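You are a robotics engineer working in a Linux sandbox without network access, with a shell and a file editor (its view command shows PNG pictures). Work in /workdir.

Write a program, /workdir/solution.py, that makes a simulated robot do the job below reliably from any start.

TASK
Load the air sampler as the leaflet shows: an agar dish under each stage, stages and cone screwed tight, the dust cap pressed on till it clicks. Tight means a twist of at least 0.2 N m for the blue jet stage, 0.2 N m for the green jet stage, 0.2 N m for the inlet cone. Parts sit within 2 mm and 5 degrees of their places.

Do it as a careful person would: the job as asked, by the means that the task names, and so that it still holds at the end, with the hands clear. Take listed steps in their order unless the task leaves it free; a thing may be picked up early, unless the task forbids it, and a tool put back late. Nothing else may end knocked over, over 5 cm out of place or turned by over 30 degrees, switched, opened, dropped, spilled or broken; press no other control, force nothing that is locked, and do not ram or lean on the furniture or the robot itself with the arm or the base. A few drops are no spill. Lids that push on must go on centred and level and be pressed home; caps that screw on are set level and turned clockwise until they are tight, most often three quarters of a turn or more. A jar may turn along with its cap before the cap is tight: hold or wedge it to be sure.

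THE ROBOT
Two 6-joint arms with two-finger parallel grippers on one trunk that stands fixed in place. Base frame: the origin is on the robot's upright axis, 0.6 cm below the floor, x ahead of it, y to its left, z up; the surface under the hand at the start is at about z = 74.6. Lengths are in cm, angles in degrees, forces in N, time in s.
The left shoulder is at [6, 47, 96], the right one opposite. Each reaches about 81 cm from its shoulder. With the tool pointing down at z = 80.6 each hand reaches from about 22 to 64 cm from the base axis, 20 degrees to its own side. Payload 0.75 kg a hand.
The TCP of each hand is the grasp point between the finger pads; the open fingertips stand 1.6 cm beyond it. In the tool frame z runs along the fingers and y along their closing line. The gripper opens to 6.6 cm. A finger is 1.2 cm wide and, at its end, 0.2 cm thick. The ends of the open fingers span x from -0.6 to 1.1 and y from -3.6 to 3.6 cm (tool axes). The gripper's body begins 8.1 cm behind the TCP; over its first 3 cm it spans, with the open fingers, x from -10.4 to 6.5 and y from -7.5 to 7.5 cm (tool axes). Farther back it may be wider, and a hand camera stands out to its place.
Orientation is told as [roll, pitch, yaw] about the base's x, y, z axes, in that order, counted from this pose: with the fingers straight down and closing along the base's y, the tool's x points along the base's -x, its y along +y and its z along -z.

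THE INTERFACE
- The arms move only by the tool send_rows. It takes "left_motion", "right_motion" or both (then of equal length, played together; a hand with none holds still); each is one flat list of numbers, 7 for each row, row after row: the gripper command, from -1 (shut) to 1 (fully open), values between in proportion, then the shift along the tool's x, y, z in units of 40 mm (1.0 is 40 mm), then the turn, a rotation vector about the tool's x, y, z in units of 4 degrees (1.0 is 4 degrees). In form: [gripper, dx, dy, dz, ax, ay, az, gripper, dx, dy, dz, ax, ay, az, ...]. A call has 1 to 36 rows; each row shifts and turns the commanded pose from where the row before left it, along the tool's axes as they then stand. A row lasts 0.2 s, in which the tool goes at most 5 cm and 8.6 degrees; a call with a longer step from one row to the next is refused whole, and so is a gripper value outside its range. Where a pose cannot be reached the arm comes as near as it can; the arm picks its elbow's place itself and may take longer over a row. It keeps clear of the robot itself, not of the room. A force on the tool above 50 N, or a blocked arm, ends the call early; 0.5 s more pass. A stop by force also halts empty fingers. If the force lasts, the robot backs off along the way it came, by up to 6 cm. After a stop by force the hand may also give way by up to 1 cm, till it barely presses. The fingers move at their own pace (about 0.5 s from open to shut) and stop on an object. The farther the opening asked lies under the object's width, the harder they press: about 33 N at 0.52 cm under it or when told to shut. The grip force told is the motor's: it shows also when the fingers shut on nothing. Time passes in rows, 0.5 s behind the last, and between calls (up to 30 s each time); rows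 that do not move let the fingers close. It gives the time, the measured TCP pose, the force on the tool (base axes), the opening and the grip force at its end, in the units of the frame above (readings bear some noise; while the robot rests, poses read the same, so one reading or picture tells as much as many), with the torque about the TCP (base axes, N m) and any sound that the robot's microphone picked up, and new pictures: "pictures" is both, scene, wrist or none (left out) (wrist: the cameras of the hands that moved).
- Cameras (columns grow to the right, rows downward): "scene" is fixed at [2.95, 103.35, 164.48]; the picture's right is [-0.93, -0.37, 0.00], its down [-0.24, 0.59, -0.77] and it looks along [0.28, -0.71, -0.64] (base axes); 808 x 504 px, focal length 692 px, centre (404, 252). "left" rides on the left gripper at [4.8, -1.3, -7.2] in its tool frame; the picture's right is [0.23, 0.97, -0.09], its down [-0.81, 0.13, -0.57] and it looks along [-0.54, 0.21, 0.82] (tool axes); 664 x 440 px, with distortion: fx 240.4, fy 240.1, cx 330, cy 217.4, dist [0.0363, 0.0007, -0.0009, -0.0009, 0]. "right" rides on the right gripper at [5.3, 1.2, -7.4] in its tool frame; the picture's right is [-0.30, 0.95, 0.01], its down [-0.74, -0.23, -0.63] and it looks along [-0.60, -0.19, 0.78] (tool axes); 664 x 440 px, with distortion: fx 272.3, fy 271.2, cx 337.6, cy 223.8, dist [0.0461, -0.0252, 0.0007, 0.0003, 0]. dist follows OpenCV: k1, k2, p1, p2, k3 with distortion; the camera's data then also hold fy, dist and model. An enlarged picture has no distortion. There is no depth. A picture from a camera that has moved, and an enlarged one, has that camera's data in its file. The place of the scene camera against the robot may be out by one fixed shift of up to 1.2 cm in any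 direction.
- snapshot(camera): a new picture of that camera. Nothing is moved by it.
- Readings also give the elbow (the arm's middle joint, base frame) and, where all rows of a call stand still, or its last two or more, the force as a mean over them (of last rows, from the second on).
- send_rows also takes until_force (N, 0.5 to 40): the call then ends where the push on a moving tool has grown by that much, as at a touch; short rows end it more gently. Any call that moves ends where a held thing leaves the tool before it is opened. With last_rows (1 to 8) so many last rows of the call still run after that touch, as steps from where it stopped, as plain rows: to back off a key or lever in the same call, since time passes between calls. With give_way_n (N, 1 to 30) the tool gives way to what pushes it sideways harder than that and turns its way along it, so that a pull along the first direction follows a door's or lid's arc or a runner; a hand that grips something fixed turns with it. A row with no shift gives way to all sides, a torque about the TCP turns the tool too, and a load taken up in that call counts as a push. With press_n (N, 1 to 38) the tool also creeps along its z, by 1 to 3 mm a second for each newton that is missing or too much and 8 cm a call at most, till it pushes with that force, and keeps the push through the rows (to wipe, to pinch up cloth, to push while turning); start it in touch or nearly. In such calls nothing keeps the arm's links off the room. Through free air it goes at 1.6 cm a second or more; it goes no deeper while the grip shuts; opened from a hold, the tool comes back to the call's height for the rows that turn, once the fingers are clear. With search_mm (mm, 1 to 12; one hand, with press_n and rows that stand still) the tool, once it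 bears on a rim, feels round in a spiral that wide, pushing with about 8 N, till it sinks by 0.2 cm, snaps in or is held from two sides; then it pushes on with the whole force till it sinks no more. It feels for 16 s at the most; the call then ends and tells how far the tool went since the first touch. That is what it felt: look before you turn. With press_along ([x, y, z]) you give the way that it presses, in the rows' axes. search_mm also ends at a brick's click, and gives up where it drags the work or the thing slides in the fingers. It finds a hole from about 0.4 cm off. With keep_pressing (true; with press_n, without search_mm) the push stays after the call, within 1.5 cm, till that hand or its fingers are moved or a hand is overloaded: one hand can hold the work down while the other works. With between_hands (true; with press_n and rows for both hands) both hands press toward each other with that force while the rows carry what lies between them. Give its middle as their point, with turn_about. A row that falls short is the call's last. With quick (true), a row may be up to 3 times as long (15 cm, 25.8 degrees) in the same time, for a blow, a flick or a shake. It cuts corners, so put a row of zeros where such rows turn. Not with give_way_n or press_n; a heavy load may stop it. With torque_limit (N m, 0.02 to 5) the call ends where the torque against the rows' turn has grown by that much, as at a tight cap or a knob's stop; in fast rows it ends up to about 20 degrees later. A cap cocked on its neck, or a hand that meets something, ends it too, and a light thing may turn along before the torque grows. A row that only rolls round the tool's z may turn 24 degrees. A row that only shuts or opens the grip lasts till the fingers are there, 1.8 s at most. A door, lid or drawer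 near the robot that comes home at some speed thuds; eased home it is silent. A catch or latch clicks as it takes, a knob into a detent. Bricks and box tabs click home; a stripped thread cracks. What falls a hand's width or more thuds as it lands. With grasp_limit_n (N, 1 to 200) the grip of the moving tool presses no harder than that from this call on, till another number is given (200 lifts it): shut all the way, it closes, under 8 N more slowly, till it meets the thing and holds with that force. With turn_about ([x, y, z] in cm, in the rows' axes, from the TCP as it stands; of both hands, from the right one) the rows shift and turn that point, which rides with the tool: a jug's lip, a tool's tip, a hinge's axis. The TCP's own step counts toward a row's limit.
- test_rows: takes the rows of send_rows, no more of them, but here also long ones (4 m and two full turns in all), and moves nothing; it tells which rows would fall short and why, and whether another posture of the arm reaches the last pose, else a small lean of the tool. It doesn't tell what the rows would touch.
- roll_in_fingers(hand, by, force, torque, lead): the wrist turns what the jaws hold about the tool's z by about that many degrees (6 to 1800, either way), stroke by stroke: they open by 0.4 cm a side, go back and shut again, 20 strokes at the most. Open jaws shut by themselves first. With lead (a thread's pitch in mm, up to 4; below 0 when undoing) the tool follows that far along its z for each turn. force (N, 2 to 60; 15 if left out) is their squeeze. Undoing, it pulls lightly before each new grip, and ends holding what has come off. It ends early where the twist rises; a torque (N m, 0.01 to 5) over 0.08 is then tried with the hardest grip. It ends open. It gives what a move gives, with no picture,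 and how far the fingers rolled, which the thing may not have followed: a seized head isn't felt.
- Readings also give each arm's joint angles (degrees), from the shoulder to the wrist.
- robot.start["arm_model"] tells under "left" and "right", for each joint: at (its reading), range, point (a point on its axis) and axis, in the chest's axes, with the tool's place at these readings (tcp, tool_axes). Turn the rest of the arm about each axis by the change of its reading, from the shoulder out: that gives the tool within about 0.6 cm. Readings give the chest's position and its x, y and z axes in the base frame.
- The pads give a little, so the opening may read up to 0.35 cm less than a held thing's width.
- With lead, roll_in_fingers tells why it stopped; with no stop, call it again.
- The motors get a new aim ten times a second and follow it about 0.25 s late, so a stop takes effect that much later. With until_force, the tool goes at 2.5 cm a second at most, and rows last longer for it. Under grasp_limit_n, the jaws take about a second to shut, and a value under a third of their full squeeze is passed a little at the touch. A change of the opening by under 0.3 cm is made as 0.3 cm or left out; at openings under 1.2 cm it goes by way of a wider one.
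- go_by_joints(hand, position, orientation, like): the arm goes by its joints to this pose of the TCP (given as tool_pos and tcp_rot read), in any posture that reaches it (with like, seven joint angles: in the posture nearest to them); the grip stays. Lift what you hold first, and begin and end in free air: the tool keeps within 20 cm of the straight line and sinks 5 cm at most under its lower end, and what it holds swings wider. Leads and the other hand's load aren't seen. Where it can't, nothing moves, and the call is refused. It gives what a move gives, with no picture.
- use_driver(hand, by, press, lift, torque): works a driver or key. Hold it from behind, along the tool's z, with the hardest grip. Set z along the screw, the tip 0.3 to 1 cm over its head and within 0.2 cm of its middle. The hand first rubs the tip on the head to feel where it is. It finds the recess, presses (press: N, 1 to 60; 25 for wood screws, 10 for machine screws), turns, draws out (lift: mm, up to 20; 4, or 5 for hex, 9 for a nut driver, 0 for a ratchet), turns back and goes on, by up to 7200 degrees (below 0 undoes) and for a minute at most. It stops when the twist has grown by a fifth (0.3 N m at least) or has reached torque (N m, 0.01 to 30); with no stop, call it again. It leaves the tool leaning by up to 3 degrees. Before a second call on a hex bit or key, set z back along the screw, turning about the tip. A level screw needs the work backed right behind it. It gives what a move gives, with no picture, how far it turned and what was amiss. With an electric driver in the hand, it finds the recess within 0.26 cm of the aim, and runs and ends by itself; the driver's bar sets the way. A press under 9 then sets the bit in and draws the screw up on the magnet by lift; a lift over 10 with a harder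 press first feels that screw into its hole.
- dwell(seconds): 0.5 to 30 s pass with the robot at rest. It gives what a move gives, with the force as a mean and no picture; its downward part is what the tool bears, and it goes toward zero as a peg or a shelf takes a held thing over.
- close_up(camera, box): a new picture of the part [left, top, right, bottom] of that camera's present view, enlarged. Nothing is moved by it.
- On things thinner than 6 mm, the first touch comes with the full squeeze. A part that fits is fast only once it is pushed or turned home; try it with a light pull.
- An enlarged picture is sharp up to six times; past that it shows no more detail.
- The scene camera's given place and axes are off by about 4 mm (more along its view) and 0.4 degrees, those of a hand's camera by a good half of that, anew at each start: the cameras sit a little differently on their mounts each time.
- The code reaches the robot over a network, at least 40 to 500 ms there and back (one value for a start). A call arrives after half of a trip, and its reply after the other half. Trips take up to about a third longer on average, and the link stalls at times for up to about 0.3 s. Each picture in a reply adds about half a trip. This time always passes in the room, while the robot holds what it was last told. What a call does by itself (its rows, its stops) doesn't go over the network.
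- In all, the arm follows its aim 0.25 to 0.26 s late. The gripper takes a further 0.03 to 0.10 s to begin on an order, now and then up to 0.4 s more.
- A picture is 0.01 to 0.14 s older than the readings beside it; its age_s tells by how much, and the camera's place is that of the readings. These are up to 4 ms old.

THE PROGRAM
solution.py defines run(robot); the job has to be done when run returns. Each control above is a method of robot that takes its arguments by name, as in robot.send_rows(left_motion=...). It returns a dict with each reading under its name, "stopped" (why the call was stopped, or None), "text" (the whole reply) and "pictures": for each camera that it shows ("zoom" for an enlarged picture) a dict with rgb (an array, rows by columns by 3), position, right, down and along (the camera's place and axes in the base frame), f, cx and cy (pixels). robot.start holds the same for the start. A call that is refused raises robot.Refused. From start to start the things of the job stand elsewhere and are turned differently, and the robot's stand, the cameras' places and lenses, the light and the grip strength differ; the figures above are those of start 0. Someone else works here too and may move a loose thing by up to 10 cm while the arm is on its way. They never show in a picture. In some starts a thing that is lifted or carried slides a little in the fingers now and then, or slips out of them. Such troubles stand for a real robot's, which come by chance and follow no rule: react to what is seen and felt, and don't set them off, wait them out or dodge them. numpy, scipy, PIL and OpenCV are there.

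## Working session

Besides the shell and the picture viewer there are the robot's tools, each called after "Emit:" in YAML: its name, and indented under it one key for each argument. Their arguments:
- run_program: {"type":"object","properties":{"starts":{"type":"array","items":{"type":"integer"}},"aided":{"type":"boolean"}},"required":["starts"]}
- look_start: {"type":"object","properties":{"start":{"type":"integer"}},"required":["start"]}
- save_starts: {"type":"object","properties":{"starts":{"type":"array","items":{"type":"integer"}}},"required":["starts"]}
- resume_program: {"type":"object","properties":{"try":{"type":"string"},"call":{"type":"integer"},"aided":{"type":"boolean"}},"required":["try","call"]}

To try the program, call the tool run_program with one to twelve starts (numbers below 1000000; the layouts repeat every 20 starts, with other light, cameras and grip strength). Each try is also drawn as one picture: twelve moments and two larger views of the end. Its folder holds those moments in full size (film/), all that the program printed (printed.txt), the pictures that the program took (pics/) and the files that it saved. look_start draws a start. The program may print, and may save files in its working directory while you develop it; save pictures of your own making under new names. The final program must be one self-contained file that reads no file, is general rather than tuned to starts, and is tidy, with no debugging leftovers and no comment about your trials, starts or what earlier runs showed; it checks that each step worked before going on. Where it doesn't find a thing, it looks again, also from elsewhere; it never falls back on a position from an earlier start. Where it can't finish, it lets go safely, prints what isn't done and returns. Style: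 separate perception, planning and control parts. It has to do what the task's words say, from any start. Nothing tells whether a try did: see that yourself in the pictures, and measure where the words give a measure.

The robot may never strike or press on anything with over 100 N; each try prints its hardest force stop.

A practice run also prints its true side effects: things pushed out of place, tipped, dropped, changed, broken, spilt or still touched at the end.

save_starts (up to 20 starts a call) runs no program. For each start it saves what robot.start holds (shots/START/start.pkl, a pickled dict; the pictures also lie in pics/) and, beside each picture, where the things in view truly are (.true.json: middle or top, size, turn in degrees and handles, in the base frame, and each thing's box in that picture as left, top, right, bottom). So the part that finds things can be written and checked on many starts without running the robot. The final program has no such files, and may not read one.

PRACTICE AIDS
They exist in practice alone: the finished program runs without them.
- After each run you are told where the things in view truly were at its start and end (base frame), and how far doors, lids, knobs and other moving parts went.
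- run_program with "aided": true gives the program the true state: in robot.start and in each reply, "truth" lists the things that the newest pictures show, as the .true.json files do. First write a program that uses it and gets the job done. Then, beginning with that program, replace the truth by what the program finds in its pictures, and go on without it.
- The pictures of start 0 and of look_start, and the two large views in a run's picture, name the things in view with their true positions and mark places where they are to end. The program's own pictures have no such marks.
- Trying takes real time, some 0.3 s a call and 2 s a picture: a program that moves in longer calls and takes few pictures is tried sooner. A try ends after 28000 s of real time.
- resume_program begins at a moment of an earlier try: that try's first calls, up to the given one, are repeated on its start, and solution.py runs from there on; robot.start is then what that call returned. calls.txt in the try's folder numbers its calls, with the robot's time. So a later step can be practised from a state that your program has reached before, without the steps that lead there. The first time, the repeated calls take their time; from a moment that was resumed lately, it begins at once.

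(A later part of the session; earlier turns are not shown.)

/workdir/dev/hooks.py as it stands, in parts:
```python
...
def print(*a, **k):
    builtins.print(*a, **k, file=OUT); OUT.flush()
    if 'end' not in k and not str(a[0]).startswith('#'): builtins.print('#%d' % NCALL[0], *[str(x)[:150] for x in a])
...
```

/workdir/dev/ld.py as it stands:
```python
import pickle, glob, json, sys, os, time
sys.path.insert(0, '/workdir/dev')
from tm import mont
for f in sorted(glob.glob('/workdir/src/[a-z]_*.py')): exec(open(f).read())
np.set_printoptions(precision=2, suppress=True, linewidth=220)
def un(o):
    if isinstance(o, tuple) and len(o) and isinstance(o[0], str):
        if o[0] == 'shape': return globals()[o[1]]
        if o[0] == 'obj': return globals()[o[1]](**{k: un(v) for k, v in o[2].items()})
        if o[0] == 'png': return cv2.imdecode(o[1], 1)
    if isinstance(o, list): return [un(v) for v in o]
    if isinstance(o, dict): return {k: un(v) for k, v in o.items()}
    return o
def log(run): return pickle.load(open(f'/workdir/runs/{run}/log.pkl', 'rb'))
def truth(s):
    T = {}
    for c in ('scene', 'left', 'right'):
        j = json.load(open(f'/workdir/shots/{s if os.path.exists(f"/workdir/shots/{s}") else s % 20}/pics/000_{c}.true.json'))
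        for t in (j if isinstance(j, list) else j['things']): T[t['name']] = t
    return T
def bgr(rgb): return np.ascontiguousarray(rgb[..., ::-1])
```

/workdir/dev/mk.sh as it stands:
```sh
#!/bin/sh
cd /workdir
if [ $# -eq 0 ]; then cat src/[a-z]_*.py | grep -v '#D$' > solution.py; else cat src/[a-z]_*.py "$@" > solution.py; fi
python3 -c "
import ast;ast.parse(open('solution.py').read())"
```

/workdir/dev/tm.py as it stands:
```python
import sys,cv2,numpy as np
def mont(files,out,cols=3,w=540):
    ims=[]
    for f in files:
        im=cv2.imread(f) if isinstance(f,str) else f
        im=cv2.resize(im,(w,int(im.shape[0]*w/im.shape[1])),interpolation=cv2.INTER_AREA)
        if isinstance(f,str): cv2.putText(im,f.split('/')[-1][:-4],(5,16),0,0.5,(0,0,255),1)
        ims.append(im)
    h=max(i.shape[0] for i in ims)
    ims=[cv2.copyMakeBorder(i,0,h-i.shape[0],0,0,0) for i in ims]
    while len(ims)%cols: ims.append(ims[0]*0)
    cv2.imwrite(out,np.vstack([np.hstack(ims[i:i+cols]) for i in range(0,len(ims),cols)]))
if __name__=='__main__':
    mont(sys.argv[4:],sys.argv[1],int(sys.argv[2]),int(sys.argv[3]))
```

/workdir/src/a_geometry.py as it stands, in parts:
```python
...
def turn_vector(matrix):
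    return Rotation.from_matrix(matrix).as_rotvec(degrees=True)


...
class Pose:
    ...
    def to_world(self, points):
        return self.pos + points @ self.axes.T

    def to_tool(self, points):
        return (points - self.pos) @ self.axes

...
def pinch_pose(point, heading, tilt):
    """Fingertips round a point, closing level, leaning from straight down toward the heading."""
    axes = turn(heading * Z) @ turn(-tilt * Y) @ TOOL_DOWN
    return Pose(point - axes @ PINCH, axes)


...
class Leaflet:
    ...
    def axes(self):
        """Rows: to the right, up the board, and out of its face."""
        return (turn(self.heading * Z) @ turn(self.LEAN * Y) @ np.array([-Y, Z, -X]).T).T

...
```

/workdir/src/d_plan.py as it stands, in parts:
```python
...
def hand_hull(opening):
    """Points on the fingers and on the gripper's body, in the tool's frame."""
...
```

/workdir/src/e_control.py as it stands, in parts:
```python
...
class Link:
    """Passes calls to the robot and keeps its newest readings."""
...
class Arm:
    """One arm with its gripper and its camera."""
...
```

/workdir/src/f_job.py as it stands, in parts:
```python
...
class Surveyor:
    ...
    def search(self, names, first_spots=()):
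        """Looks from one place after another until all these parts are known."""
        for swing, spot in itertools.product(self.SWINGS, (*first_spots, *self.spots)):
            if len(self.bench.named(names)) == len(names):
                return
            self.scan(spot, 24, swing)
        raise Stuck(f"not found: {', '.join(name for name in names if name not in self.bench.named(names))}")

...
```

```bash
cd /workdir && cat dev/tr.py && python3 dev/tr.py 020_start108 165 232 | cut -c1-230 | head -70
```

```text
import sys,re
t=open(f'/workdir/runs/{sys.argv[1]}/trace.txt').read()
t=re.sub(r'#\d+ send_rows TEXT +\[".{0,12}joints allow.*\n','',t)
a,b=(int(x) for x in sys.argv[2:4]); pat=sys.argv[4] if len(sys.argv)>4 else ''
n=0
for l in t.split('\n'):
    m=re.search(r'#(\d+)',l)
    if m: n=int(m[1])
    if a<=n<=b and ((not re.search(pat[1:],l)) if pat.startswith('!') else re.search(pat,l)): print(re.sub(r'(?<![\d])0\.(?=\d)','.',re.sub(r' +',' ',l).replace('[ ','[').replace(' ]',']'))[:230])
#176 look STAGE .90 [.02 .01 -.08] [.1 .1] 
#184 turned [-.08 .03 .13]
#185 TRUTH [([46.0, 9.8, 82.2], [80.5, 83.9], 27.0, 0)]
#195 send_rows STOP stopped in row 4 (left hand): the held thing left the tool; the commanded pose is now the measured one []
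blue jet stage: stopped in row 4 (left hand): the held thing left the tool; the commanded pose is now the measured one
#201 look STAGE .89 [-.11 .21 .03] [3.1 5.2] 
#201 inspect [-.21 .06 .04] [3.13 5.18]
#202 TRUTH [([46.0, 9.8, 82.2], [80.5, 83.9], -24.0, 0)]
RESEAT
#204 look STAGE .92 [.05 .1 .05] [-.1 -.1] 
blue jet stage: the fingers missed the part
#215 look STAGE .89 [-.11 .25 0.] [3. 5.2] 
#215 inspect [-.2 .09 .01] [3.04 5.16]
#216 TRUTH [([46.0, 9.8, 82.2], [80.5, 83.9], -25.0, 0)]
RESEAT
#218 look STAGE .87 [.03 .05 .04] [-0. -.1] 
#227 send_rows STOP stopped in row 6 (left hand): the held thing left the tool; the commanded pose is now the measured one []
blue jet stage: stopped in row 6 (left hand): the held thing left the tool; the commanded pose is now the measured one
#231 look STAGE .89 [-.1 .25 -0.] [3.1 5.] 
#231 inspect [-.19 .1 .01] [3.14 4.99]
#232 TRUTH [([46.0, 9.8, 82.2], [80.5, 83.9], -34.0, 0)]
RESEAT
```

```bash
cd /workdir && python3 dev/tr.py 020_start108 130 176 | cut -c1-200 | head -40; cat dev/calls.py; python3 dev/calls.py 020_start108 183 201 | cut -c1-220
```

```text
#133 above foot-ref [.01 .01 .36] tilt [-.11 -.1] F [11. 17. -6.] T [-.04 -.07 -.04] w 5.32 16.2
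#135 look STAGE .90 [0. 0. -0.] [0. -0.] 
#135 lower foot-ref [.12 -.02 -.01] tilt [-.49 .02] F [3. 3. 2.] T [-.33 .11 -.02] w 5.32 16.3
#137 look STAGE .89 [-.02 0. -.04] [1. .2] 
#137 lower foot-ref [.03 .06 -.42] tilt [.61 .12] F [-5. -5. 6.] T [-.17 .1 -.08] w 5.32 16.3
#141 look STAGE .91 [-.01 .02 .38] [.6 .1] 
#141 inspect [-.03 .02 .38] [.55 .1]
#142 TRUTH [([46.0, 9.8, 82.3], [80.6, 84.0], -137.0, 0)]
#142 stroke left 0 200
#145 look STAGE .89 [.43 .2 -.09] [-3.8 -5.9] 
#147 look STAGE .91 [-.02 .14 -.18] [1.9 4.5] 
#153 turned [-.1 .03 .21]
#154 TRUTH [([46.0, 9.8, 82.3], [80.6, 84.0], -137.0, 0)]
# twists [9 4 6 8 5 10 9 9 13 16 15 13 18 14 15 14 20 16 15] dz -.32 5.32 15.3
#176 look STAGE .90 [.02 .01 -.08] [.1 .1] 
exec(open('/workdir/dev/ld.py').read())
L=log(sys.argv[1]); a,b=int(sys.argv[2]),int(sys.argv[3])
for e in L:
    if e[0]=='call' and a<=e[1]<=b:
        r=e[4]; arg=e[3]
        side='left' if 'left_motion' in arg else 'right'
        if e[2]!='send_rows': print(e[1],e[2]); continue
        print(e[1],'t%.0f'%r['time_s'],side[0],len(arg[side+'_motion'])//7,{k:v for k,v in arg.items() if 'motion' not in k} or '',np.array(r[side+'_tool_pos']),np.array(r[side+'_tcp_rot']).round(),r[side+'_gripper_width'],r[side+'_grasp_force'],np.array(r[side+'_wrist_force']).round(),np.array(r[side+'_ft_torque']),(r['stopped'] or '')[:70], r.get('sound') or '')
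183 t384 l 4  [46.41  9.81 85.14] [  0. -10.  56.] 6.61 0.1 [-16.  17.  -1.] [-0.2  -0.2  -0.01]  
184 t387 l 8 {'grasp_limit_n': 16} [46.36  9.81 85.12] [  0. -10.  55.] 5.38 15.9 [ 3. -2.  0.] [-0.37 -0.29 -0.09]  
185 snapshot
186 t389 l 4  [46.37  9.8  85.13] [ 1. -9. 50.] 5.38 16.1 [-11.  10.   3.] [-0.17 -0.29  0.05]  
187 t390 l 4  [46.39  9.78 85.14] [ 2. -9. 45.] 5.35 15.5 [-9. 10.  2.] [-0.21 -0.1   0.11]  
188 t392 l 4  [46.43  9.76 85.13] [ 3. -9. 40.] 5.35 16.3 [-21.  21.   0.] [-0.62 -0.32  0.03]  
189 t394 l 4  [46.42  9.75 85.1 ] [ 4. -9. 35.] 5.35 15.9 [ 10. -11.  -1.] [-0.35 -0.13  0.08]  
190 t395 l 4  [46.44  9.73 85.12] [ 5. -9. 30.] 5.35 16.2 [-10.  11.   1.] [-0.15  0.12  0.05]  
191 t397 l 4  [46.38  9.7  85.13] [ 6. -8. 25.] 5.32 14.3 [-13.  11.   7.] [0.21 0.21 0.13]  
192 t398 l 4  [46.39  9.67 85.13] [ 6. -7. 20.] 5.32 14.6 [-10.  10.   4.] [0.01 0.25 0.11]  
193 t400 l 4  [46.41  9.66 85.14] [ 7. -7. 15.] 5.32 14.9 [-25.  25.   2.] [-0.31 -0.05  0.05]  
194 t401 l 4  [46.43  9.65 85.15] [ 8. -6. 10.] 5.32 15.1 [-20.  22.   3.] [0.07 0.28 0.11]  
195 t404 l 4  [46.45  8.98 85.02] [ 8. -6.  4.] 3.89 13.7 [-7.  8. -3.] [0.43 0.15 0.1 ] stopped in row 4 (left hand): the held thing left the tool; the comman 
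196 t406 l 4 {'grasp_limit_n': 200} [46.36  8.65 85.45] [ 6. -6.  3.] 6.58 0.1 [ 17. -19.  -2.] [ 0.26  0.13 -0.05]  
197 t408 l 7  [46.3   8.34 88.83] [ 5. -6.  3.] 6.58 0.2 [-3.  4. -7.] [-0.15 -0.24  0.  ]  
198 t415 l 31  [46.3   8.74 87.95] [  8.   1. -47.] 6.58 0.0 [-8.  8. -0.] [-0.07  0.03  0.05]  
199 t417 l 5  [46.36  8.6  87.87] [  8.   1. -47.] 6.58 0.0 [-4.  5.  1.] [0.22 0.13 0.06]  
200 t418 l 5  [46.37  8.73 87.39] [  8.   1. -46.] 6.58 0.1 [ 4. -4.  5.] [0.15 0.23 0.1 ]  
201 close_up
```

```bash
cd /workdir && cat dev/show.py dev/ld.py && python3 dev/show.py 020_start108:141,145,147,201
```

```text
exec(open('/workdir/dev/ld.py').read())
ims=[]
for spec in sys.argv[1:]:
    run,ns=spec.split(':'); L=log(run)
    for n in map(int,ns.split(',')):
        v=[e for e in L if e[0]=='view' and e[1]==n][0]; im=bgr(un(v[2])); cam=un(v[3])
        F=[e for e in L if e[0]=='fit' and e[1]==n]
        if F:
            f=max(F,key=lambda e:un(e[5]).quality); m=un(f[5])
            for p in Sketch(cam,m.body,un(f[4]),0.3).pixels: cv2.circle(im,tuple(int(x) for x in np.clip(p+.5,-999,9999)),1,(255,0,255),-1)
            cv2.putText(im,' '.join('%.2f'%un(e[5]).quality for e in F),(5,50),0,0.8,(0,0,255),2)
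        cv2.putText(im,str(n),(5,24),0,0.8,(0,0,255),2); ims.append(im)
mont(ims,'/workdir/view/show.png',min(len(ims),3) if len(ims)!=4 else 2,520 if len(ims)<5 else 440)
import pickle, glob, json, sys, os, time
sys.path.insert(0, '/workdir/dev')
from tm import mont
for f in sorted(glob.glob('/workdir/src/[a-z]_*.py')): exec(open(f).read())
np.set_printoptions(precision=2, suppress=True, linewidth=220)
def un(o):
    if isinstance(o, tuple) and len(o) and isinstance(o[0], str):
        if o[0] == 'shape': return globals()[o[1]]
        if o[0] == 'obj': return globals()[o[1]](**{k: un(v) for k, v in o[2].items()})
        if o[0] == 'png': return cv2.imdecode(o[1], 1)
    if isinstance(o, list): return [un(v) for v in o]
    if isinstance(o, dict): return {k: un(v) for k, v in o.items()}
    return o
def log(run): return pickle.load(open(f'/workdir/runs/{run}/log.pkl', 'rb'))
def truth(s):
    T = {}
    for c in ('scene', 'left', 'right'):
        j = json.load(open(f'/workdir/shots/{s if os.path.exists(f"/workdir/shots/{s}") else s % 20}/pics/000_{c}.true.json'))
        for t in (j if isinstance(j, list) else j['things']): T[t['name']] = t
    return T
def bgr(rgb): return np.ascontiguousarray(rgb[..., ::-1])
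```

View /workdir/view/show.png

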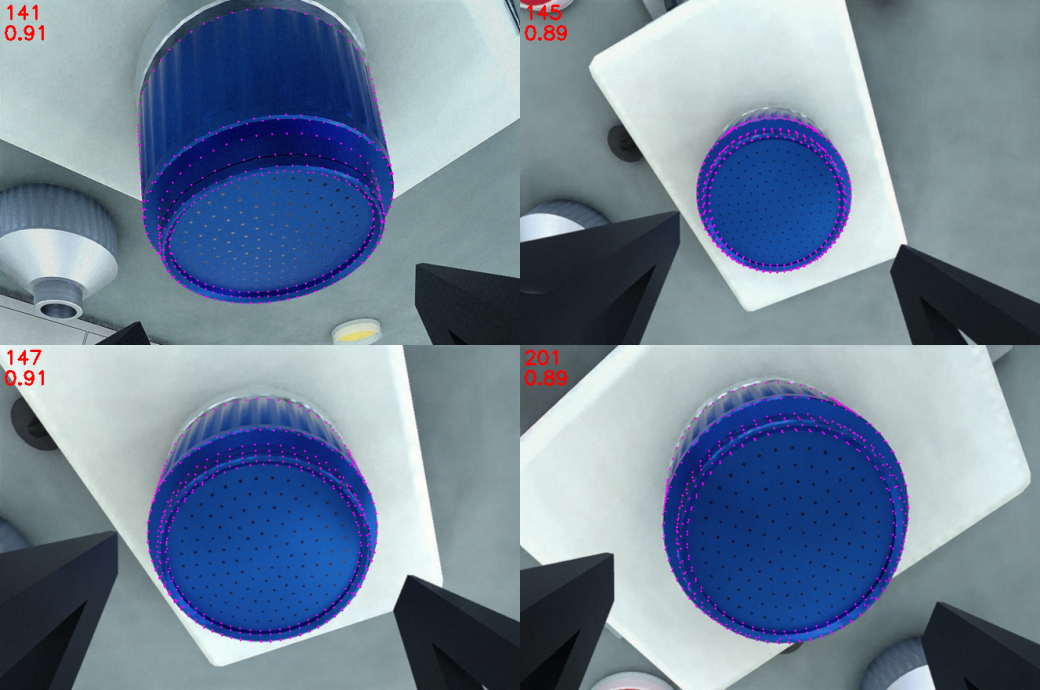

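```bash
cd /workdir && python3 dev/tr.py 020_start111 515 615 | cut -c1-170 | head -50; python3 dev/calls.py 020_start111 533 541 | cut -c1-170
```

```text
#515 TRUTH [([54.9, -6.4, 85.4], [83.7, 87.2], -161.0, 0)]
#518 MOUNT red agar dish right 28 -39.13 2.38
#520 look Shape .87 [.39 .04 .16] [-1. -.3] 
#522 look DISH .89 [-.75 -.65 -.09] [1.5 .2] 
#523 send_rows TEXT ["right hand out of reach, approached as far as the arm can: row 7 (row 7: the arm would meet the robot's body; short by .5 cm and .0 degrees)"]
#526 look DISH .90 [-.03 .03 .01] [-.1 0.] 
#535 send_rows TEXT ["right hand out of reach, approached as far as the arm can: row 5 (row 5: the arm would meet the robot's body; short by .2 cm and 3.0 degrees)"]
#536 send_rows TEXT ["right hand out of reach, approached as far as the arm can: row 5 (row 5: the arm would meet the robot's body; short by .1 cm and 4.0 degrees)"]
#537 send_rows TEXT ["right hand out of reach, approached as far as the arm can: row 1 (row 1: the arm would meet the robot's body; short by .3 cm and 3.0 degrees)"]
#538 send_rows TEXT ["right hand out of reach, approached as far as the arm can: row 1 (row 1: the arm would meet the robot's body; short by .3 cm and 4.0 degrees)"]
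#539 send_rows TEXT ["right hand out of reach, approached as far as the arm can: row 1 (row 1: the arm would meet the robot's body; short by .4 cm and 4.0 degrees)"]
#540 send_rows TEXT ["right hand out of reach, approached as far as the arm can: row 1 (row 1: the arm would meet the robot's body; short by .8 cm and 4.0 degrees)"]
red agar dish: the fingers missed the part
#545 MOUNT red agar dish right 28 -39.33 2.35
#547 look Shape .87 [.53 .13 .23] [-1.3 -.3] 
#549 look DISH .86 [-1.01 -.79 -.15] [1.6 .1] 
#550 send_rows TEXT ["right hand out of reach, approached as far as the arm can: row 4 (row 4: the arm would meet the robot's body; short by .6 cm and .0 degrees)"]
#556 send_rows TEXT ["right hand out of reach, approached as far as the arm can: row 3 (row 3: the arm would meet the robot's body; short by .4 cm and 2.0 degrees)"]
#557 look DISH .90 [-.01 -.01 .02] [-.1 0.] 
#558 send_rows TEXT ["right hand out of reach, approached as far as the arm can: row 3 (row 3: the arm would meet the robot's body; short by .4 cm and 3.0 degrees)"]
#559 send_rows TEXT ["right hand out of reach, approached as far as the arm can: row 3 (row 3: the arm would meet the robot's body; short by .4 cm and 3.0 degrees)"]
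#560 send_rows TEXT ["right hand out of reach, approached as far as the arm can: row 4 (row 4: the arm would meet the robot's body; short by .4 cm and 3.0 degrees)"]
#561 send_rows TEXT ["right hand out of reach, approached as far as the arm can: row 4 (row 4: the arm would meet the robot's body; short by .3 cm and 1.0 degrees)"]
#563 send_rows TEXT ["right hand out of reach, approached as far as the arm can: row 8 (row 8: the arm would meet the robot's body; short by .4 cm and 3.0 degrees)"]
#564 send_rows TEXT ["right hand out of reach, approached as far as the arm can: row 7 (row 7: the arm would meet the robot's body; short by .3 cm and 2.0 degrees)"]
#565 send_rows TEXT ["right hand out of reach, approached as far as the arm can: row 9 (row 9: the arm would meet the robot's body; short by .5 cm and 4.0 degrees)"]
#570 send_rows TEXT ["right hand out of reach, approached as far as the arm can: row 10 (row 10: the arm would meet the robot's body; short by .5 cm and 3.0 degrees)"]
red agar dish: the fingers missed the part
#577 send_rows TEXT ['right hand out of reach, approached as far as the arm can: row 2 (row 2: joint 5 at its end (1 is at the shoulder); short by .4 cm and 1.0 degrees)'
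#580 send_rows TEXT ['right hand out of reach, approached as far as the arm can: row 1 (row 1: joint 5 at its end (1 is at the shoulder); short by 2.3 cm and 6.0 degrees)
#582 MOUNT red agar dish right 28 -50.09 2.37
#583 send_rows TEXT ['right hand out of reach, approached as far as the arm can: row 1 (row 1: joint 5 at its end (1 is at the shoulder); short by 2.2 cm and 8.0 degrees)
#584 look Shape .86 [.4 -.31 .42] [-.5 .7] 
#585 send_rows TEXT ['right hand out of reach, approached as far as the arm can: row 1 (row 1: joint 5 at its end (1 is at the shoulder); short by 4.4 cm and 7.0 degrees)
#586 look DISH .95 [-.51 .42 -.26] [.5 -.6] 
#587 send_rows TEXT ['right hand out of reach, approached as far as the arm can: row 1 (row 1: joint 5 at its end (1 is at the shoulder); short by 1.8 cm and 7.0 degrees)
#597 look DISH .91 [-.25 .1 -.16] [.3 .6] 
red agar dish: the fingers missed the part
#614 send_rows TEXT ['right hand out of reach, approached as far as the arm can: row 9 (row 9: joint 5 at its end (1 is at the shoulder); short by .4 cm and .0 degrees)']
#615 send_rows TEXT ['right hand out of reach, approached as far as the arm can: row 1 (row 1: joint 5 at its end (1 is at the shoulder); short by 2.2 cm and 7.0 degrees)
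533 t1065 r 5  [ 25.09 -12.02  77.95] [ -3. -27. -34.] 6.32 0.1 [-1. -5. -3.] [ 0.1   0.01 -0.08]  
534 t1067 r 5  [ 24.96 -12.09  77.91] [ -3. -27. -33.] 6.32 0.2 [ 2.  9. -4.] [-0.08  0.02 -0.15]  
535 t1068 r 7  [ 25.1  -12.02  77.41] [ -4. -27. -31.] 6.32 0.0 [-2. -6.  4.] [-0.31 -0.07 -0.01]  
536 t1070 r 7  [ 25.14 -12.06  77.31] [ -4. -27. -30.] 6.32 0.0 [-1. -3.  4.] [-0.26 -0.05 -0.02]  
537 t1071 r 7  [ 25.15 -12.08  77.32] [ -5. -27. -28.] 6.32 0.2 [1. 0. 3.] [-0.07  0.01 -0.13]  
538 t1072 r 9  [ 25.16 -12.08  77.33] [ -5. -27. -28.] 6.32 0.1 [-0. -2.  2.] [-0.04  0.03 -0.1 ]  
539 t1073 r 9  [ 25.16 -12.08  77.33] [ -5. -27. -28.] 6.32 0.0 [-0. -2.  3.] [-0.03  0.05 -0.12]  
540 t1074 r 9 {'grasp_limit_n': 9} [ 25.14 -12.09  77.32] [ -6. -27. -27.] 5.46 0.0 [-0. -4.  3.] [0.11 0.08 0.03]  
541 t1076 r 4 {'grasp_limit_n': 200} [ 25.12 -12.09  77.31] [ -6. -27. -26.] 6.59 0.0 [-2. -6.  3.] [0.16 0.12 0.  ]  
```

```bash
cd /workdir && python3 dev/tr.py 020_start111 0 515 'RELAY|sampler|TEXT' | cut -c1-200 | head; grep -h "TEXT" runs/02*_start*/trace.txt runs/018_start*/trace.txt | sed -E 's/^#[0-9]+ //; s/[0-9.]+/N/g' | cut -c1-200 | sort | uniq -c | sort -rn | head -12; grep -c "robot's body" runs/0*/trace.txt | grep -v ':0'; python3 dev/calls.py 020_start111 572 590 | cut -c1-100; python3 -c "
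import pickle
s=pickle.load(open('shots/0/start.pkl','rb'));print(s['arm_model']['right']['range'])"
```

```text
#57 order ['br', 'bl', 'ye', 'gr', 're', 'in', 'du'] sampler [54.96 -6.67 80.32] 4.59 leaflet [79.13 -6.26 74.63] things 7
#61 RELAY brown agar dish left 24 -16.44 [28.35 -2.67 74.38] 4.04
#85 RELAY red agar dish left 24 10.94 [26.14 -11.39 74.38] 4.32
     29 send_rows TEXT  ["right hand out of reach, approached as far as the arm can: row N (row N: the arm would meet the robot's body; short by N cm and N degrees)"]
     20 send_rows TEXT  ['right hand out of reach, approached as far as the arm can: row N (row N: joint N at its end (N is at the shoulder); short by N cm and N degrees)']
      6 send_rows TEXT  ['heard: snap']
      5 send_rows TEXT  ['right hand out of reach, approached as far as the arm can: row N (row N: the arm is stretched; short by N cm and N degrees)']
      4 send_rows TEXT  ["right hand out of reach, approached as far as the arm can: row N (row N: the arm can't take that pose from this posture; short by N cm and N degrees)"]
runs/020_start111/trace.txt:29
572 t1150 r 5 {'grasp_limit_n': 200} [ 26.02 -20.54  84.66] [-43. -43.  -8.] 6.55 0.0 [-3. -6. -2.] 
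573 t1153 r 8  [ 27.02 -21.18  90.94] [-63. -43.   8.] 6.55 0.0 [ 0. -1. -7.] [0.38 0.14 0.12]  
574 t1158 r 22  [ 25.1  -11.78 104.2 ] [-6. 12. 62.] 6.55 0.0 [-1. -2. -5.] [ 0.22 -0.16  0.09]  
575 close_up
576 close_up
577 t1162 r 12  [ 25.48  -6.97 105.98] [-13.  19.  60.] 6.55 0.1 [ -7. -20.  -9.] [ 0.23 -0.03  0.06
578 close_up
579 close_up
580 t1165 r 20  [ 25.51  -6.83 105.94] [-13.  19.  60.] 6.55 0.1 [ -8. -21. -10.] [ 0.34 -0.04  0.06
581 close_up
582 close_up
583 t1169 r 23  [ 25.49  -6.79 105.89] [-13.  20.  60.] 6.55 0.1 [ -8. -21. -10.] [ 0.33 -0.05  0.05
584 close_up
585 t1171 r 30  [ 25.39  -6.74 105.85] [-13.  20.  60.] 6.28 0.0 [-2. -7. -2.] [ 0.21 -0.03  0.08]  
586 close_up
587 t1173 r 36  [ 25.38  -6.76 105.83] [-13.  20.  60.] 6.28 0.2 [4. 9. 7.] [-0.15  0.1  -0.09]  
588 t1181 r 36  [ 23.71 -15.96  89.02] [-24.  -8.   4.] 6.28 0.0 [ 5. 12. -2.] [-0.26  0.19 -0.1 ]  
589 t1184 r 8  [ 23.6  -17.28  86.87] [-21. -14.  -6.] 6.28 0.1 [ 3.  9. -3.] [ 0.01  0.06 -0.04]  
590 t1191 r 32  [ 23.11 -15.83  88.01] [-18. -14.  -7.] 6.28 0.0 [1. 2. 4.] [-0.27  0.15 -0.14]  
[[-175.0, 175.0], [-104.0, 70.0], [0.0, 0.0], [2.0, 178.0], [-175.0, 175.0], [-105.0, 126.0], [-175.0, 175.0]]
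```

View /workdir/runs/020_start111/film.png

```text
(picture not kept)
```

```bash
cd /workdir && python3 dev/calls.py 020_start104 110 114 | cut -c1-130; python3 dev/tr.py 020_start104 105 120 | cut -c1-150 | head -20; python3 dev/calls.py 020_start104 350 353 | cut -c1-130; echo; python3 dev/calls.py 020_start105 230 233 | cut -c1-130; echo; python3 dev/calls.py 020_start118 584 586 | cut -c1-130;  python3 dev/calls.py 020_start118 841 845 | cut -c1-130; python3 dev/tr.py 020_start118 560 1063 'stroke|twists|MOUNT|TRUTH' | cut -c1-150
```

```text
110 t298 r 19  [43.24 -7.75 86.02] [  2. -24.  44.] 4.6 9.1 [ 8.  9. -2.] [-0.32  0.24  0.01]  
111 close_up
112 close_up
113 t301 r 6  [43.34 -7.98 84.45] [  2. -24.  42.] 2.58 0.0 [-2. -1. -1.] [ 0.16 -0.26  0.04] stopped in row 4 (right hand): the h
114 t303 r 4 {'grasp_limit_n': 200} [43.29 -8.07 84.37] [  2. -24.  42.] 5.97 0.1 [ 6.  6. -2.] [-0.25  0.09  0.04]  
#109 look DISH .90 [.21 .2 -.02] [-.2 -.3] 
#111 look DISH .86 [.01 .01 -.01] [-.1 -.2] 
#112 look Shape .82 [.01 -.02 -.02] [-0. .2] 
#112 direct [0. -.01 -.02]
#113 send_rows STOP stopped in row 4 (right hand): the held thing left the tool; the commanded pose is now the measured one []
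red agar dish: stopped in row 4 (right hand): the held thing left the tool; the commanded pose is now the measured one
#117 look DISH .68 [-.23 -.11 .19] [.9 2.] 
#117 inspect [-.24 -.13 .19] [.88 2.03]
#118 TRUTH [([43.8, -7.4, 81.7], [80.8, 82.6], -16.0, 4)]
RESEAT
#120 look DISH .84 [.02 -0. -.05] [2.8 .3] 
350 t716 r 8 {'grasp_limit_n': 16} [ 26.61 -38.15  78.75] [   0.  -23. -100.] 5.24 15.6 [-0.  1.  0.] [0.04 0.02 0.07]  
351 t718 r 8  [ 26.58 -38.09  81.23] [   0.  -23. -100.] 5.24 15.7 [ -1.  -1. -10.] [ 0.27 -0.26  0.11]  
352 close_up
353 t722 r 33  [ 26.49 -38.1   92.42] [   0.  -23. -100.] 2.28 0.2 [-2. -3.  0.] [ 0.13 -0.07  0.03] stopped in row 9 (right hand)

230 t410 l 8 {'grasp_limit_n': 9} [55.89 15.55 77.17] [   2.  -40. -114.] 4.97 6.2 [-2.  0.  0.] [-0.05  0.08 -0.05]  
231 t412 l 8  [55.86 15.49 79.6 ] [   1.  -40. -113.] 4.97 5.8 [21. -8. -7.] [-0.11 -0.25  0.19]  
232 close_up
233 t418 l 27  [50.82 14.09 89.07] [ -2. -27. -62.] 2.34 0.0 [ 2.  0. -0.] [ 0.    0.15 -0.06] stopped in row 18 (left hand): the 

584 t1114 r 4  [ 55.73 -13.01  79.62] [  0. -26.  44.] 3.7 0.1 [-6. -3. -1.] [ 0.03  0.08 -0.05]  
585 t1116 r 8 {'grasp_limit_n': 200} [ 55.73 -12.99  79.64] [  0. -26.  44.] 2.35 33.2 [1. 0. 1.] [-0.06  0.    0.01]  
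586 t1119 r 8  [ 55.61 -12.96  81.85] [  0. -26.  44.] 0.0 25.9 [-2. -1.  0.] [ 0.12 -0.08 -0.07] stopped in row 7 (right hand): t
841 t1542 r 4  [47.15 -1.69 91.65] [ -1. -25.  38.] 2.14 33.6 [-15. -16.   6.] [-0.11  0.36  0.02]  
842 t1543 r 4  [47.03 -1.65 91.67] [ -1. -25.  33.] 2.06 33.6 [-14. -15.   8.] [0.05 0.26 0.07]  
843 t1545 r 4  [46.92 -1.64 91.71] [ -2. -26.  29.] 2.02 33.8 [-25. -31.   4.] [0.32 0.02 0.27]  
844 t1546 r 4  [46.73 -1.52 91.72] [ -2. -25.  22.] 1.78 32.9 [-25. -27.   6.] [ 0.27  0.09 -0.03]  
845 t1548 r 4  [46.12 -1.04 91.34] [ -2. -25.  22.] 0.0 25.7 [ 8. 13.  2.] [-0.09 -0.05  0.01] stopped in row 3 (right hand): the 
#566 TRUTH [([47.8, -.4, 87.0], [86.3, 87.6], 9.0, 0)]
#572 MOUNT inlet cone right 28 44.31 2.11
#593 MOUNT inlet cone right 28 64.47 2.17
#625 TRUTH [([47.8, -.4, 88.9], [86.2, 91.6], -147.0, 0)]
#625 stroke right 28 90
#637 TRUTH [([47.8, -.4, 88.9], [86.2, 91.6], -147.0, 0)]
# twists [-5 3] dz .03 2.35 32.9
#650 TRUTH [([47.8, -.4, 88.9], [86.1, 91.6], 125.0, 0)]
# twists [-6 4] dz .02 2.35 33.0
#661 TRUTH [([47.8, -.4, 88.8], [86.1, 91.5], 38.0, 0)]
# twists [-4 -2] dz .05 2.3 33.1
#672 TRUTH [([47.8, -.4, 88.8], [86.0, 91.5], -44.0, 0)]
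# twists [-3 5] dz .01 2.3 33.3
#682 TRUTH [([47.8, -.4, 88.7], [86.0, 91.4], -132.0, 0)]
# twists [-4 4] dz .02 2.3 33.2
#692 TRUTH [([47.8, -.4, 88.7], [85.9, 91.4], 139.0, 0)]
# twists [-2 -2 -1 4 5 -3 5 9 6 7 6 5 -1 4 2] dz .02 2.3 32.9
#719 TRUTH [([47.8, -.4, 88.6], [85.9, 91.3], 48.0, 0)]
# twists [-1 5 0 -1 1 3 9 2 3 5 8 5 10 -2 6 5 9 6] dz .04 2.3 32.9
#747 TRUTH [([47.8, -.4, 88.6], [85.8, 91.3], -42.0, 0)]
# twists [8 8 13 20 28 26 16 7 -2 7 25 25 21 13 4 5 31 30] dz -.01 2.35 33.0
#773 TRUTH [([47.8, -.4, 88.6], [85.8, 91.3], -63.0, 0)]
# twists [14 6 -6 6 31 13 8 9 -3 11 36 26 20 11 5 5 27 28] dz -.05 2.3 32.9
#801 TRUTH [([47.8, -.4, 88.6], [85.8, 91.3], -63.0, 0)]
# twists [9 6 -2 10 32 23 16 8 -1 7 35 33 15 13 -1 -1 32 29] dz .04 2.35 33.1
#830 TRUTH [([47.8, -.4, 88.6], [85.8, 91.3], -63.0, 0)]
#850 TRUTH [([47.8, -.4, 88.6], [85.8, 91.3], -61.0, 0)]
#850 stroke right 28 90
#866 TRUTH [([47.8, -.4, 88.6], [85.8, 91.3], -61.0, 0)]
# twists [12 5 -2 5 18 29 23 20 31 -5 -1 32 23 11 13 17 -9 -5] dz -.03 2.06 33.3
#896 TRUTH [([47.8, -.4, 88.6], [85.8, 91.3], -63.0, 0)]
# twists [12 6 11 2 27 27 11 17 2 -6 31 23 19 11 5 1 29 32] dz .07 2.35 33.8
#922 TRUTH [([47.8, -.4, 88.6], [85.8, 91.3], -63.0, 0)]
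# twists [23 12 4 1 27 27 11 7 1 6 34 28 21 12 8 5 37 25] dz .12 2.35 33.3
#950 TRUTH [([47.8, -.4, 88.6], [85.8, 91.3], -63.0, 0)]
# twists [17 12 1 11 37 23 20 10 -4 0 28 21 32 11 5 -4 30 28] dz .09 2.35 33.2
#971 TRUTH [([47.8, -.4, 88.6], [85.8, 91.3], -63.0, 0)]
#976 MOUNT dust cap left 28 -44.59 2.67
#1040 TRUTH [([47.8, -.4, 91.0], [90.2, 91.8], -154.0, 0)]
#1060 TRUTH [([47.8, -.4, 90.9], [90.1, 91.7], -153.0, 0)]
```

```bash
cd /workdir && cat > /tmp/probe.py <<'EOF'

def run(robot):
    link = Link(robot)
    for side, y in (("right", -12), ("right", -35), ("left", 10), ("left", 30)):
        arm = Arm(link, side)
        for z in (77, 82, 88, 94):
            out = []
            for heading, tilt in ((0, 0), (0, 28), (60, 0), (-60, 0)):
                lo = None
                for x in range(32, 9, -2):
                    goal = pinch_pose(np.array([x, y, z - 1.6]), heading, tilt)
                    mid = pinch_pose(np.array([34, y, z - 1.6]), heading, tilt)
                    rows = [[1, *(a.to_tool(b.pos) / 4), *(turn_vector(a.axes.T @ b.axes) / 4)] for a, b in ((arm.aim, mid), (mid, goal))]
                    t = robot.test_rows(**{side + "_motion": np.ravel(rows).tolist()})["text"]
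                    if "short by" in t:
                        P = goal.to_world(hand_hull(6.6))
                        lo = (x, re.search(r"short by ([0-9.]+)", t)[1], 'body' if 'body' in t else 'other', [round(float(P[P[:, 2] < h][:, 0].min()), 1) if (P[:, 2] < h).any() else None for h in (84, 87)])
                        break
                out.append(lo)
            print(side, y, z, out)
EOF
sh dev/mk.sh /tmp/probe.py
```

```text
(no output)
```

Emit:
run_program:
  starts: [111]
  aided: true

```text
start 111: the program ran to its end; ended at 200 s after 590 calls; force stops 0; side effects: none; picture: runs/021_start111/film.png
truly, at the start (base frame, cm): brown agar dish middle [61.3, 18.6, 75.1], turned 67.0 degrees; yellow agar dish middle [31.6, 9.9, 75.1], turned 53.0 degrees; red agar dish middle [47.7, 12.2, 75.1], turned 77.0 degrees; blue jet stage middle [41.2, -5.3, 76.2], turned -92.0 degrees; green jet stage middle [59.7, -29.3, 76.2], turned 53.0 degrees; inlet cone middle [51.3, -18.4, 77.1], turned 50.0 degrees; orange dust cap middle [49.5, -38.7, 75.2], turned 81.0 degrees
truly, at the end (base frame, cm): brown agar dish middle [61.3, 18.6, 75.1], turned 67.0 degrees; yellow agar dish middle [31.6, 9.9, 75.1], turned 53.0 degrees; red agar dish middle [47.7, 12.2, 75.1], turned 77.0 degrees; blue jet stage middle [41.2, -5.3, 76.2], turned -92.0 degrees; green jet stage middle [59.7, -29.3, 76.2], turned 53.0 degrees; inlet cone middle [51.3, -18.4, 77.1], turned 50.0 degrees; orange dust cap middle [49.5, -38.7, 75.2], turned 81.0 degrees
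right -12 77 [(18, '1.8', 'body', [15.9, 11.9]), (26, '1.7', 'body', [14.6, 14.6]), (22, '1.8', 'body', [14.9, 13.7]), (22, '1.8', 'body', [14.9, 13.7])]
right -12 82 [(18, '0.5', 'body', [16.9, 16.3]), (20, '0.4', 'body', [17.0, 10.6]), (20, '2.0', 'body', [15.3, 13.9]), (20, '2.0', 'body', [15.3, 13.9])]
right -12 88 [None, None, None, None]
right -12 94 [None, None, None, None]
right -35 77 [(18, '1.8', 'body', [15.9, 11.9]), (26, '1.7', 'body', [14.6, 14.6]), (22, '1.8', 'body', [14.9, 13.7]), (22, '1.8', 'body', [14.9, 13.7])]
right -35 82 [(18, '0.6', 'body', [16.9, 16.3]), (20, '1.5', 'body', [17.0, 10.6]), (20, '2.1', 'body', [15.3, 13.9]), (20, '2.1', 'body', [15.3, 13.9])]
right -35 88 [(14, '0.5', 'body', [None, 13.5]), (16, '1.9', 'body', [None, 14.9]), None, (14, '0.6', 'body', [None, 10.7])]
right -35 94 [None, None, None, None]
left 10 77 [(18, '2.0', 'body', [15.9, 11.9]), (26, '1.4', 'body', [14.6, 14.6]), (22, '1.8', 'body', [14.9, 13.7]), (22, '2.0', 'body', [14.9, 13.7])]
left 10 82 [(18, '0.5', 'body', [16.9, 16.3]), (18, '2.2', 'body', [15.0, 8.6]), (20, '2.0', 'body', [15.3, 13.9]), (20, '1.8', 'body', [15.3, 13.9])]
left 10 88 [None, None, None, None]
left 10 94 [None, None, None, None]
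left 30 77 [(18, '2.0', 'body', [15.9, 11.9]), (26, '1.6', 'body', [14.6, 14.6]), (22, '1.8', 'body', [14.9, 13.7]), (22, '1.8', 'body', [14.9, 13.7])]
left 30 82 [(18, '0.6', 'body', [16.9, 16.3]), (20, '0.6', 'body', [17.0, 10.6]), (20, '2.1', 'body', [15.3, 13.9]), (20, '2.1', 'body', [15.3, 13.9])]
left 30 88 [None, None, None, None]
left 30 94 [None, None, None, None]
```

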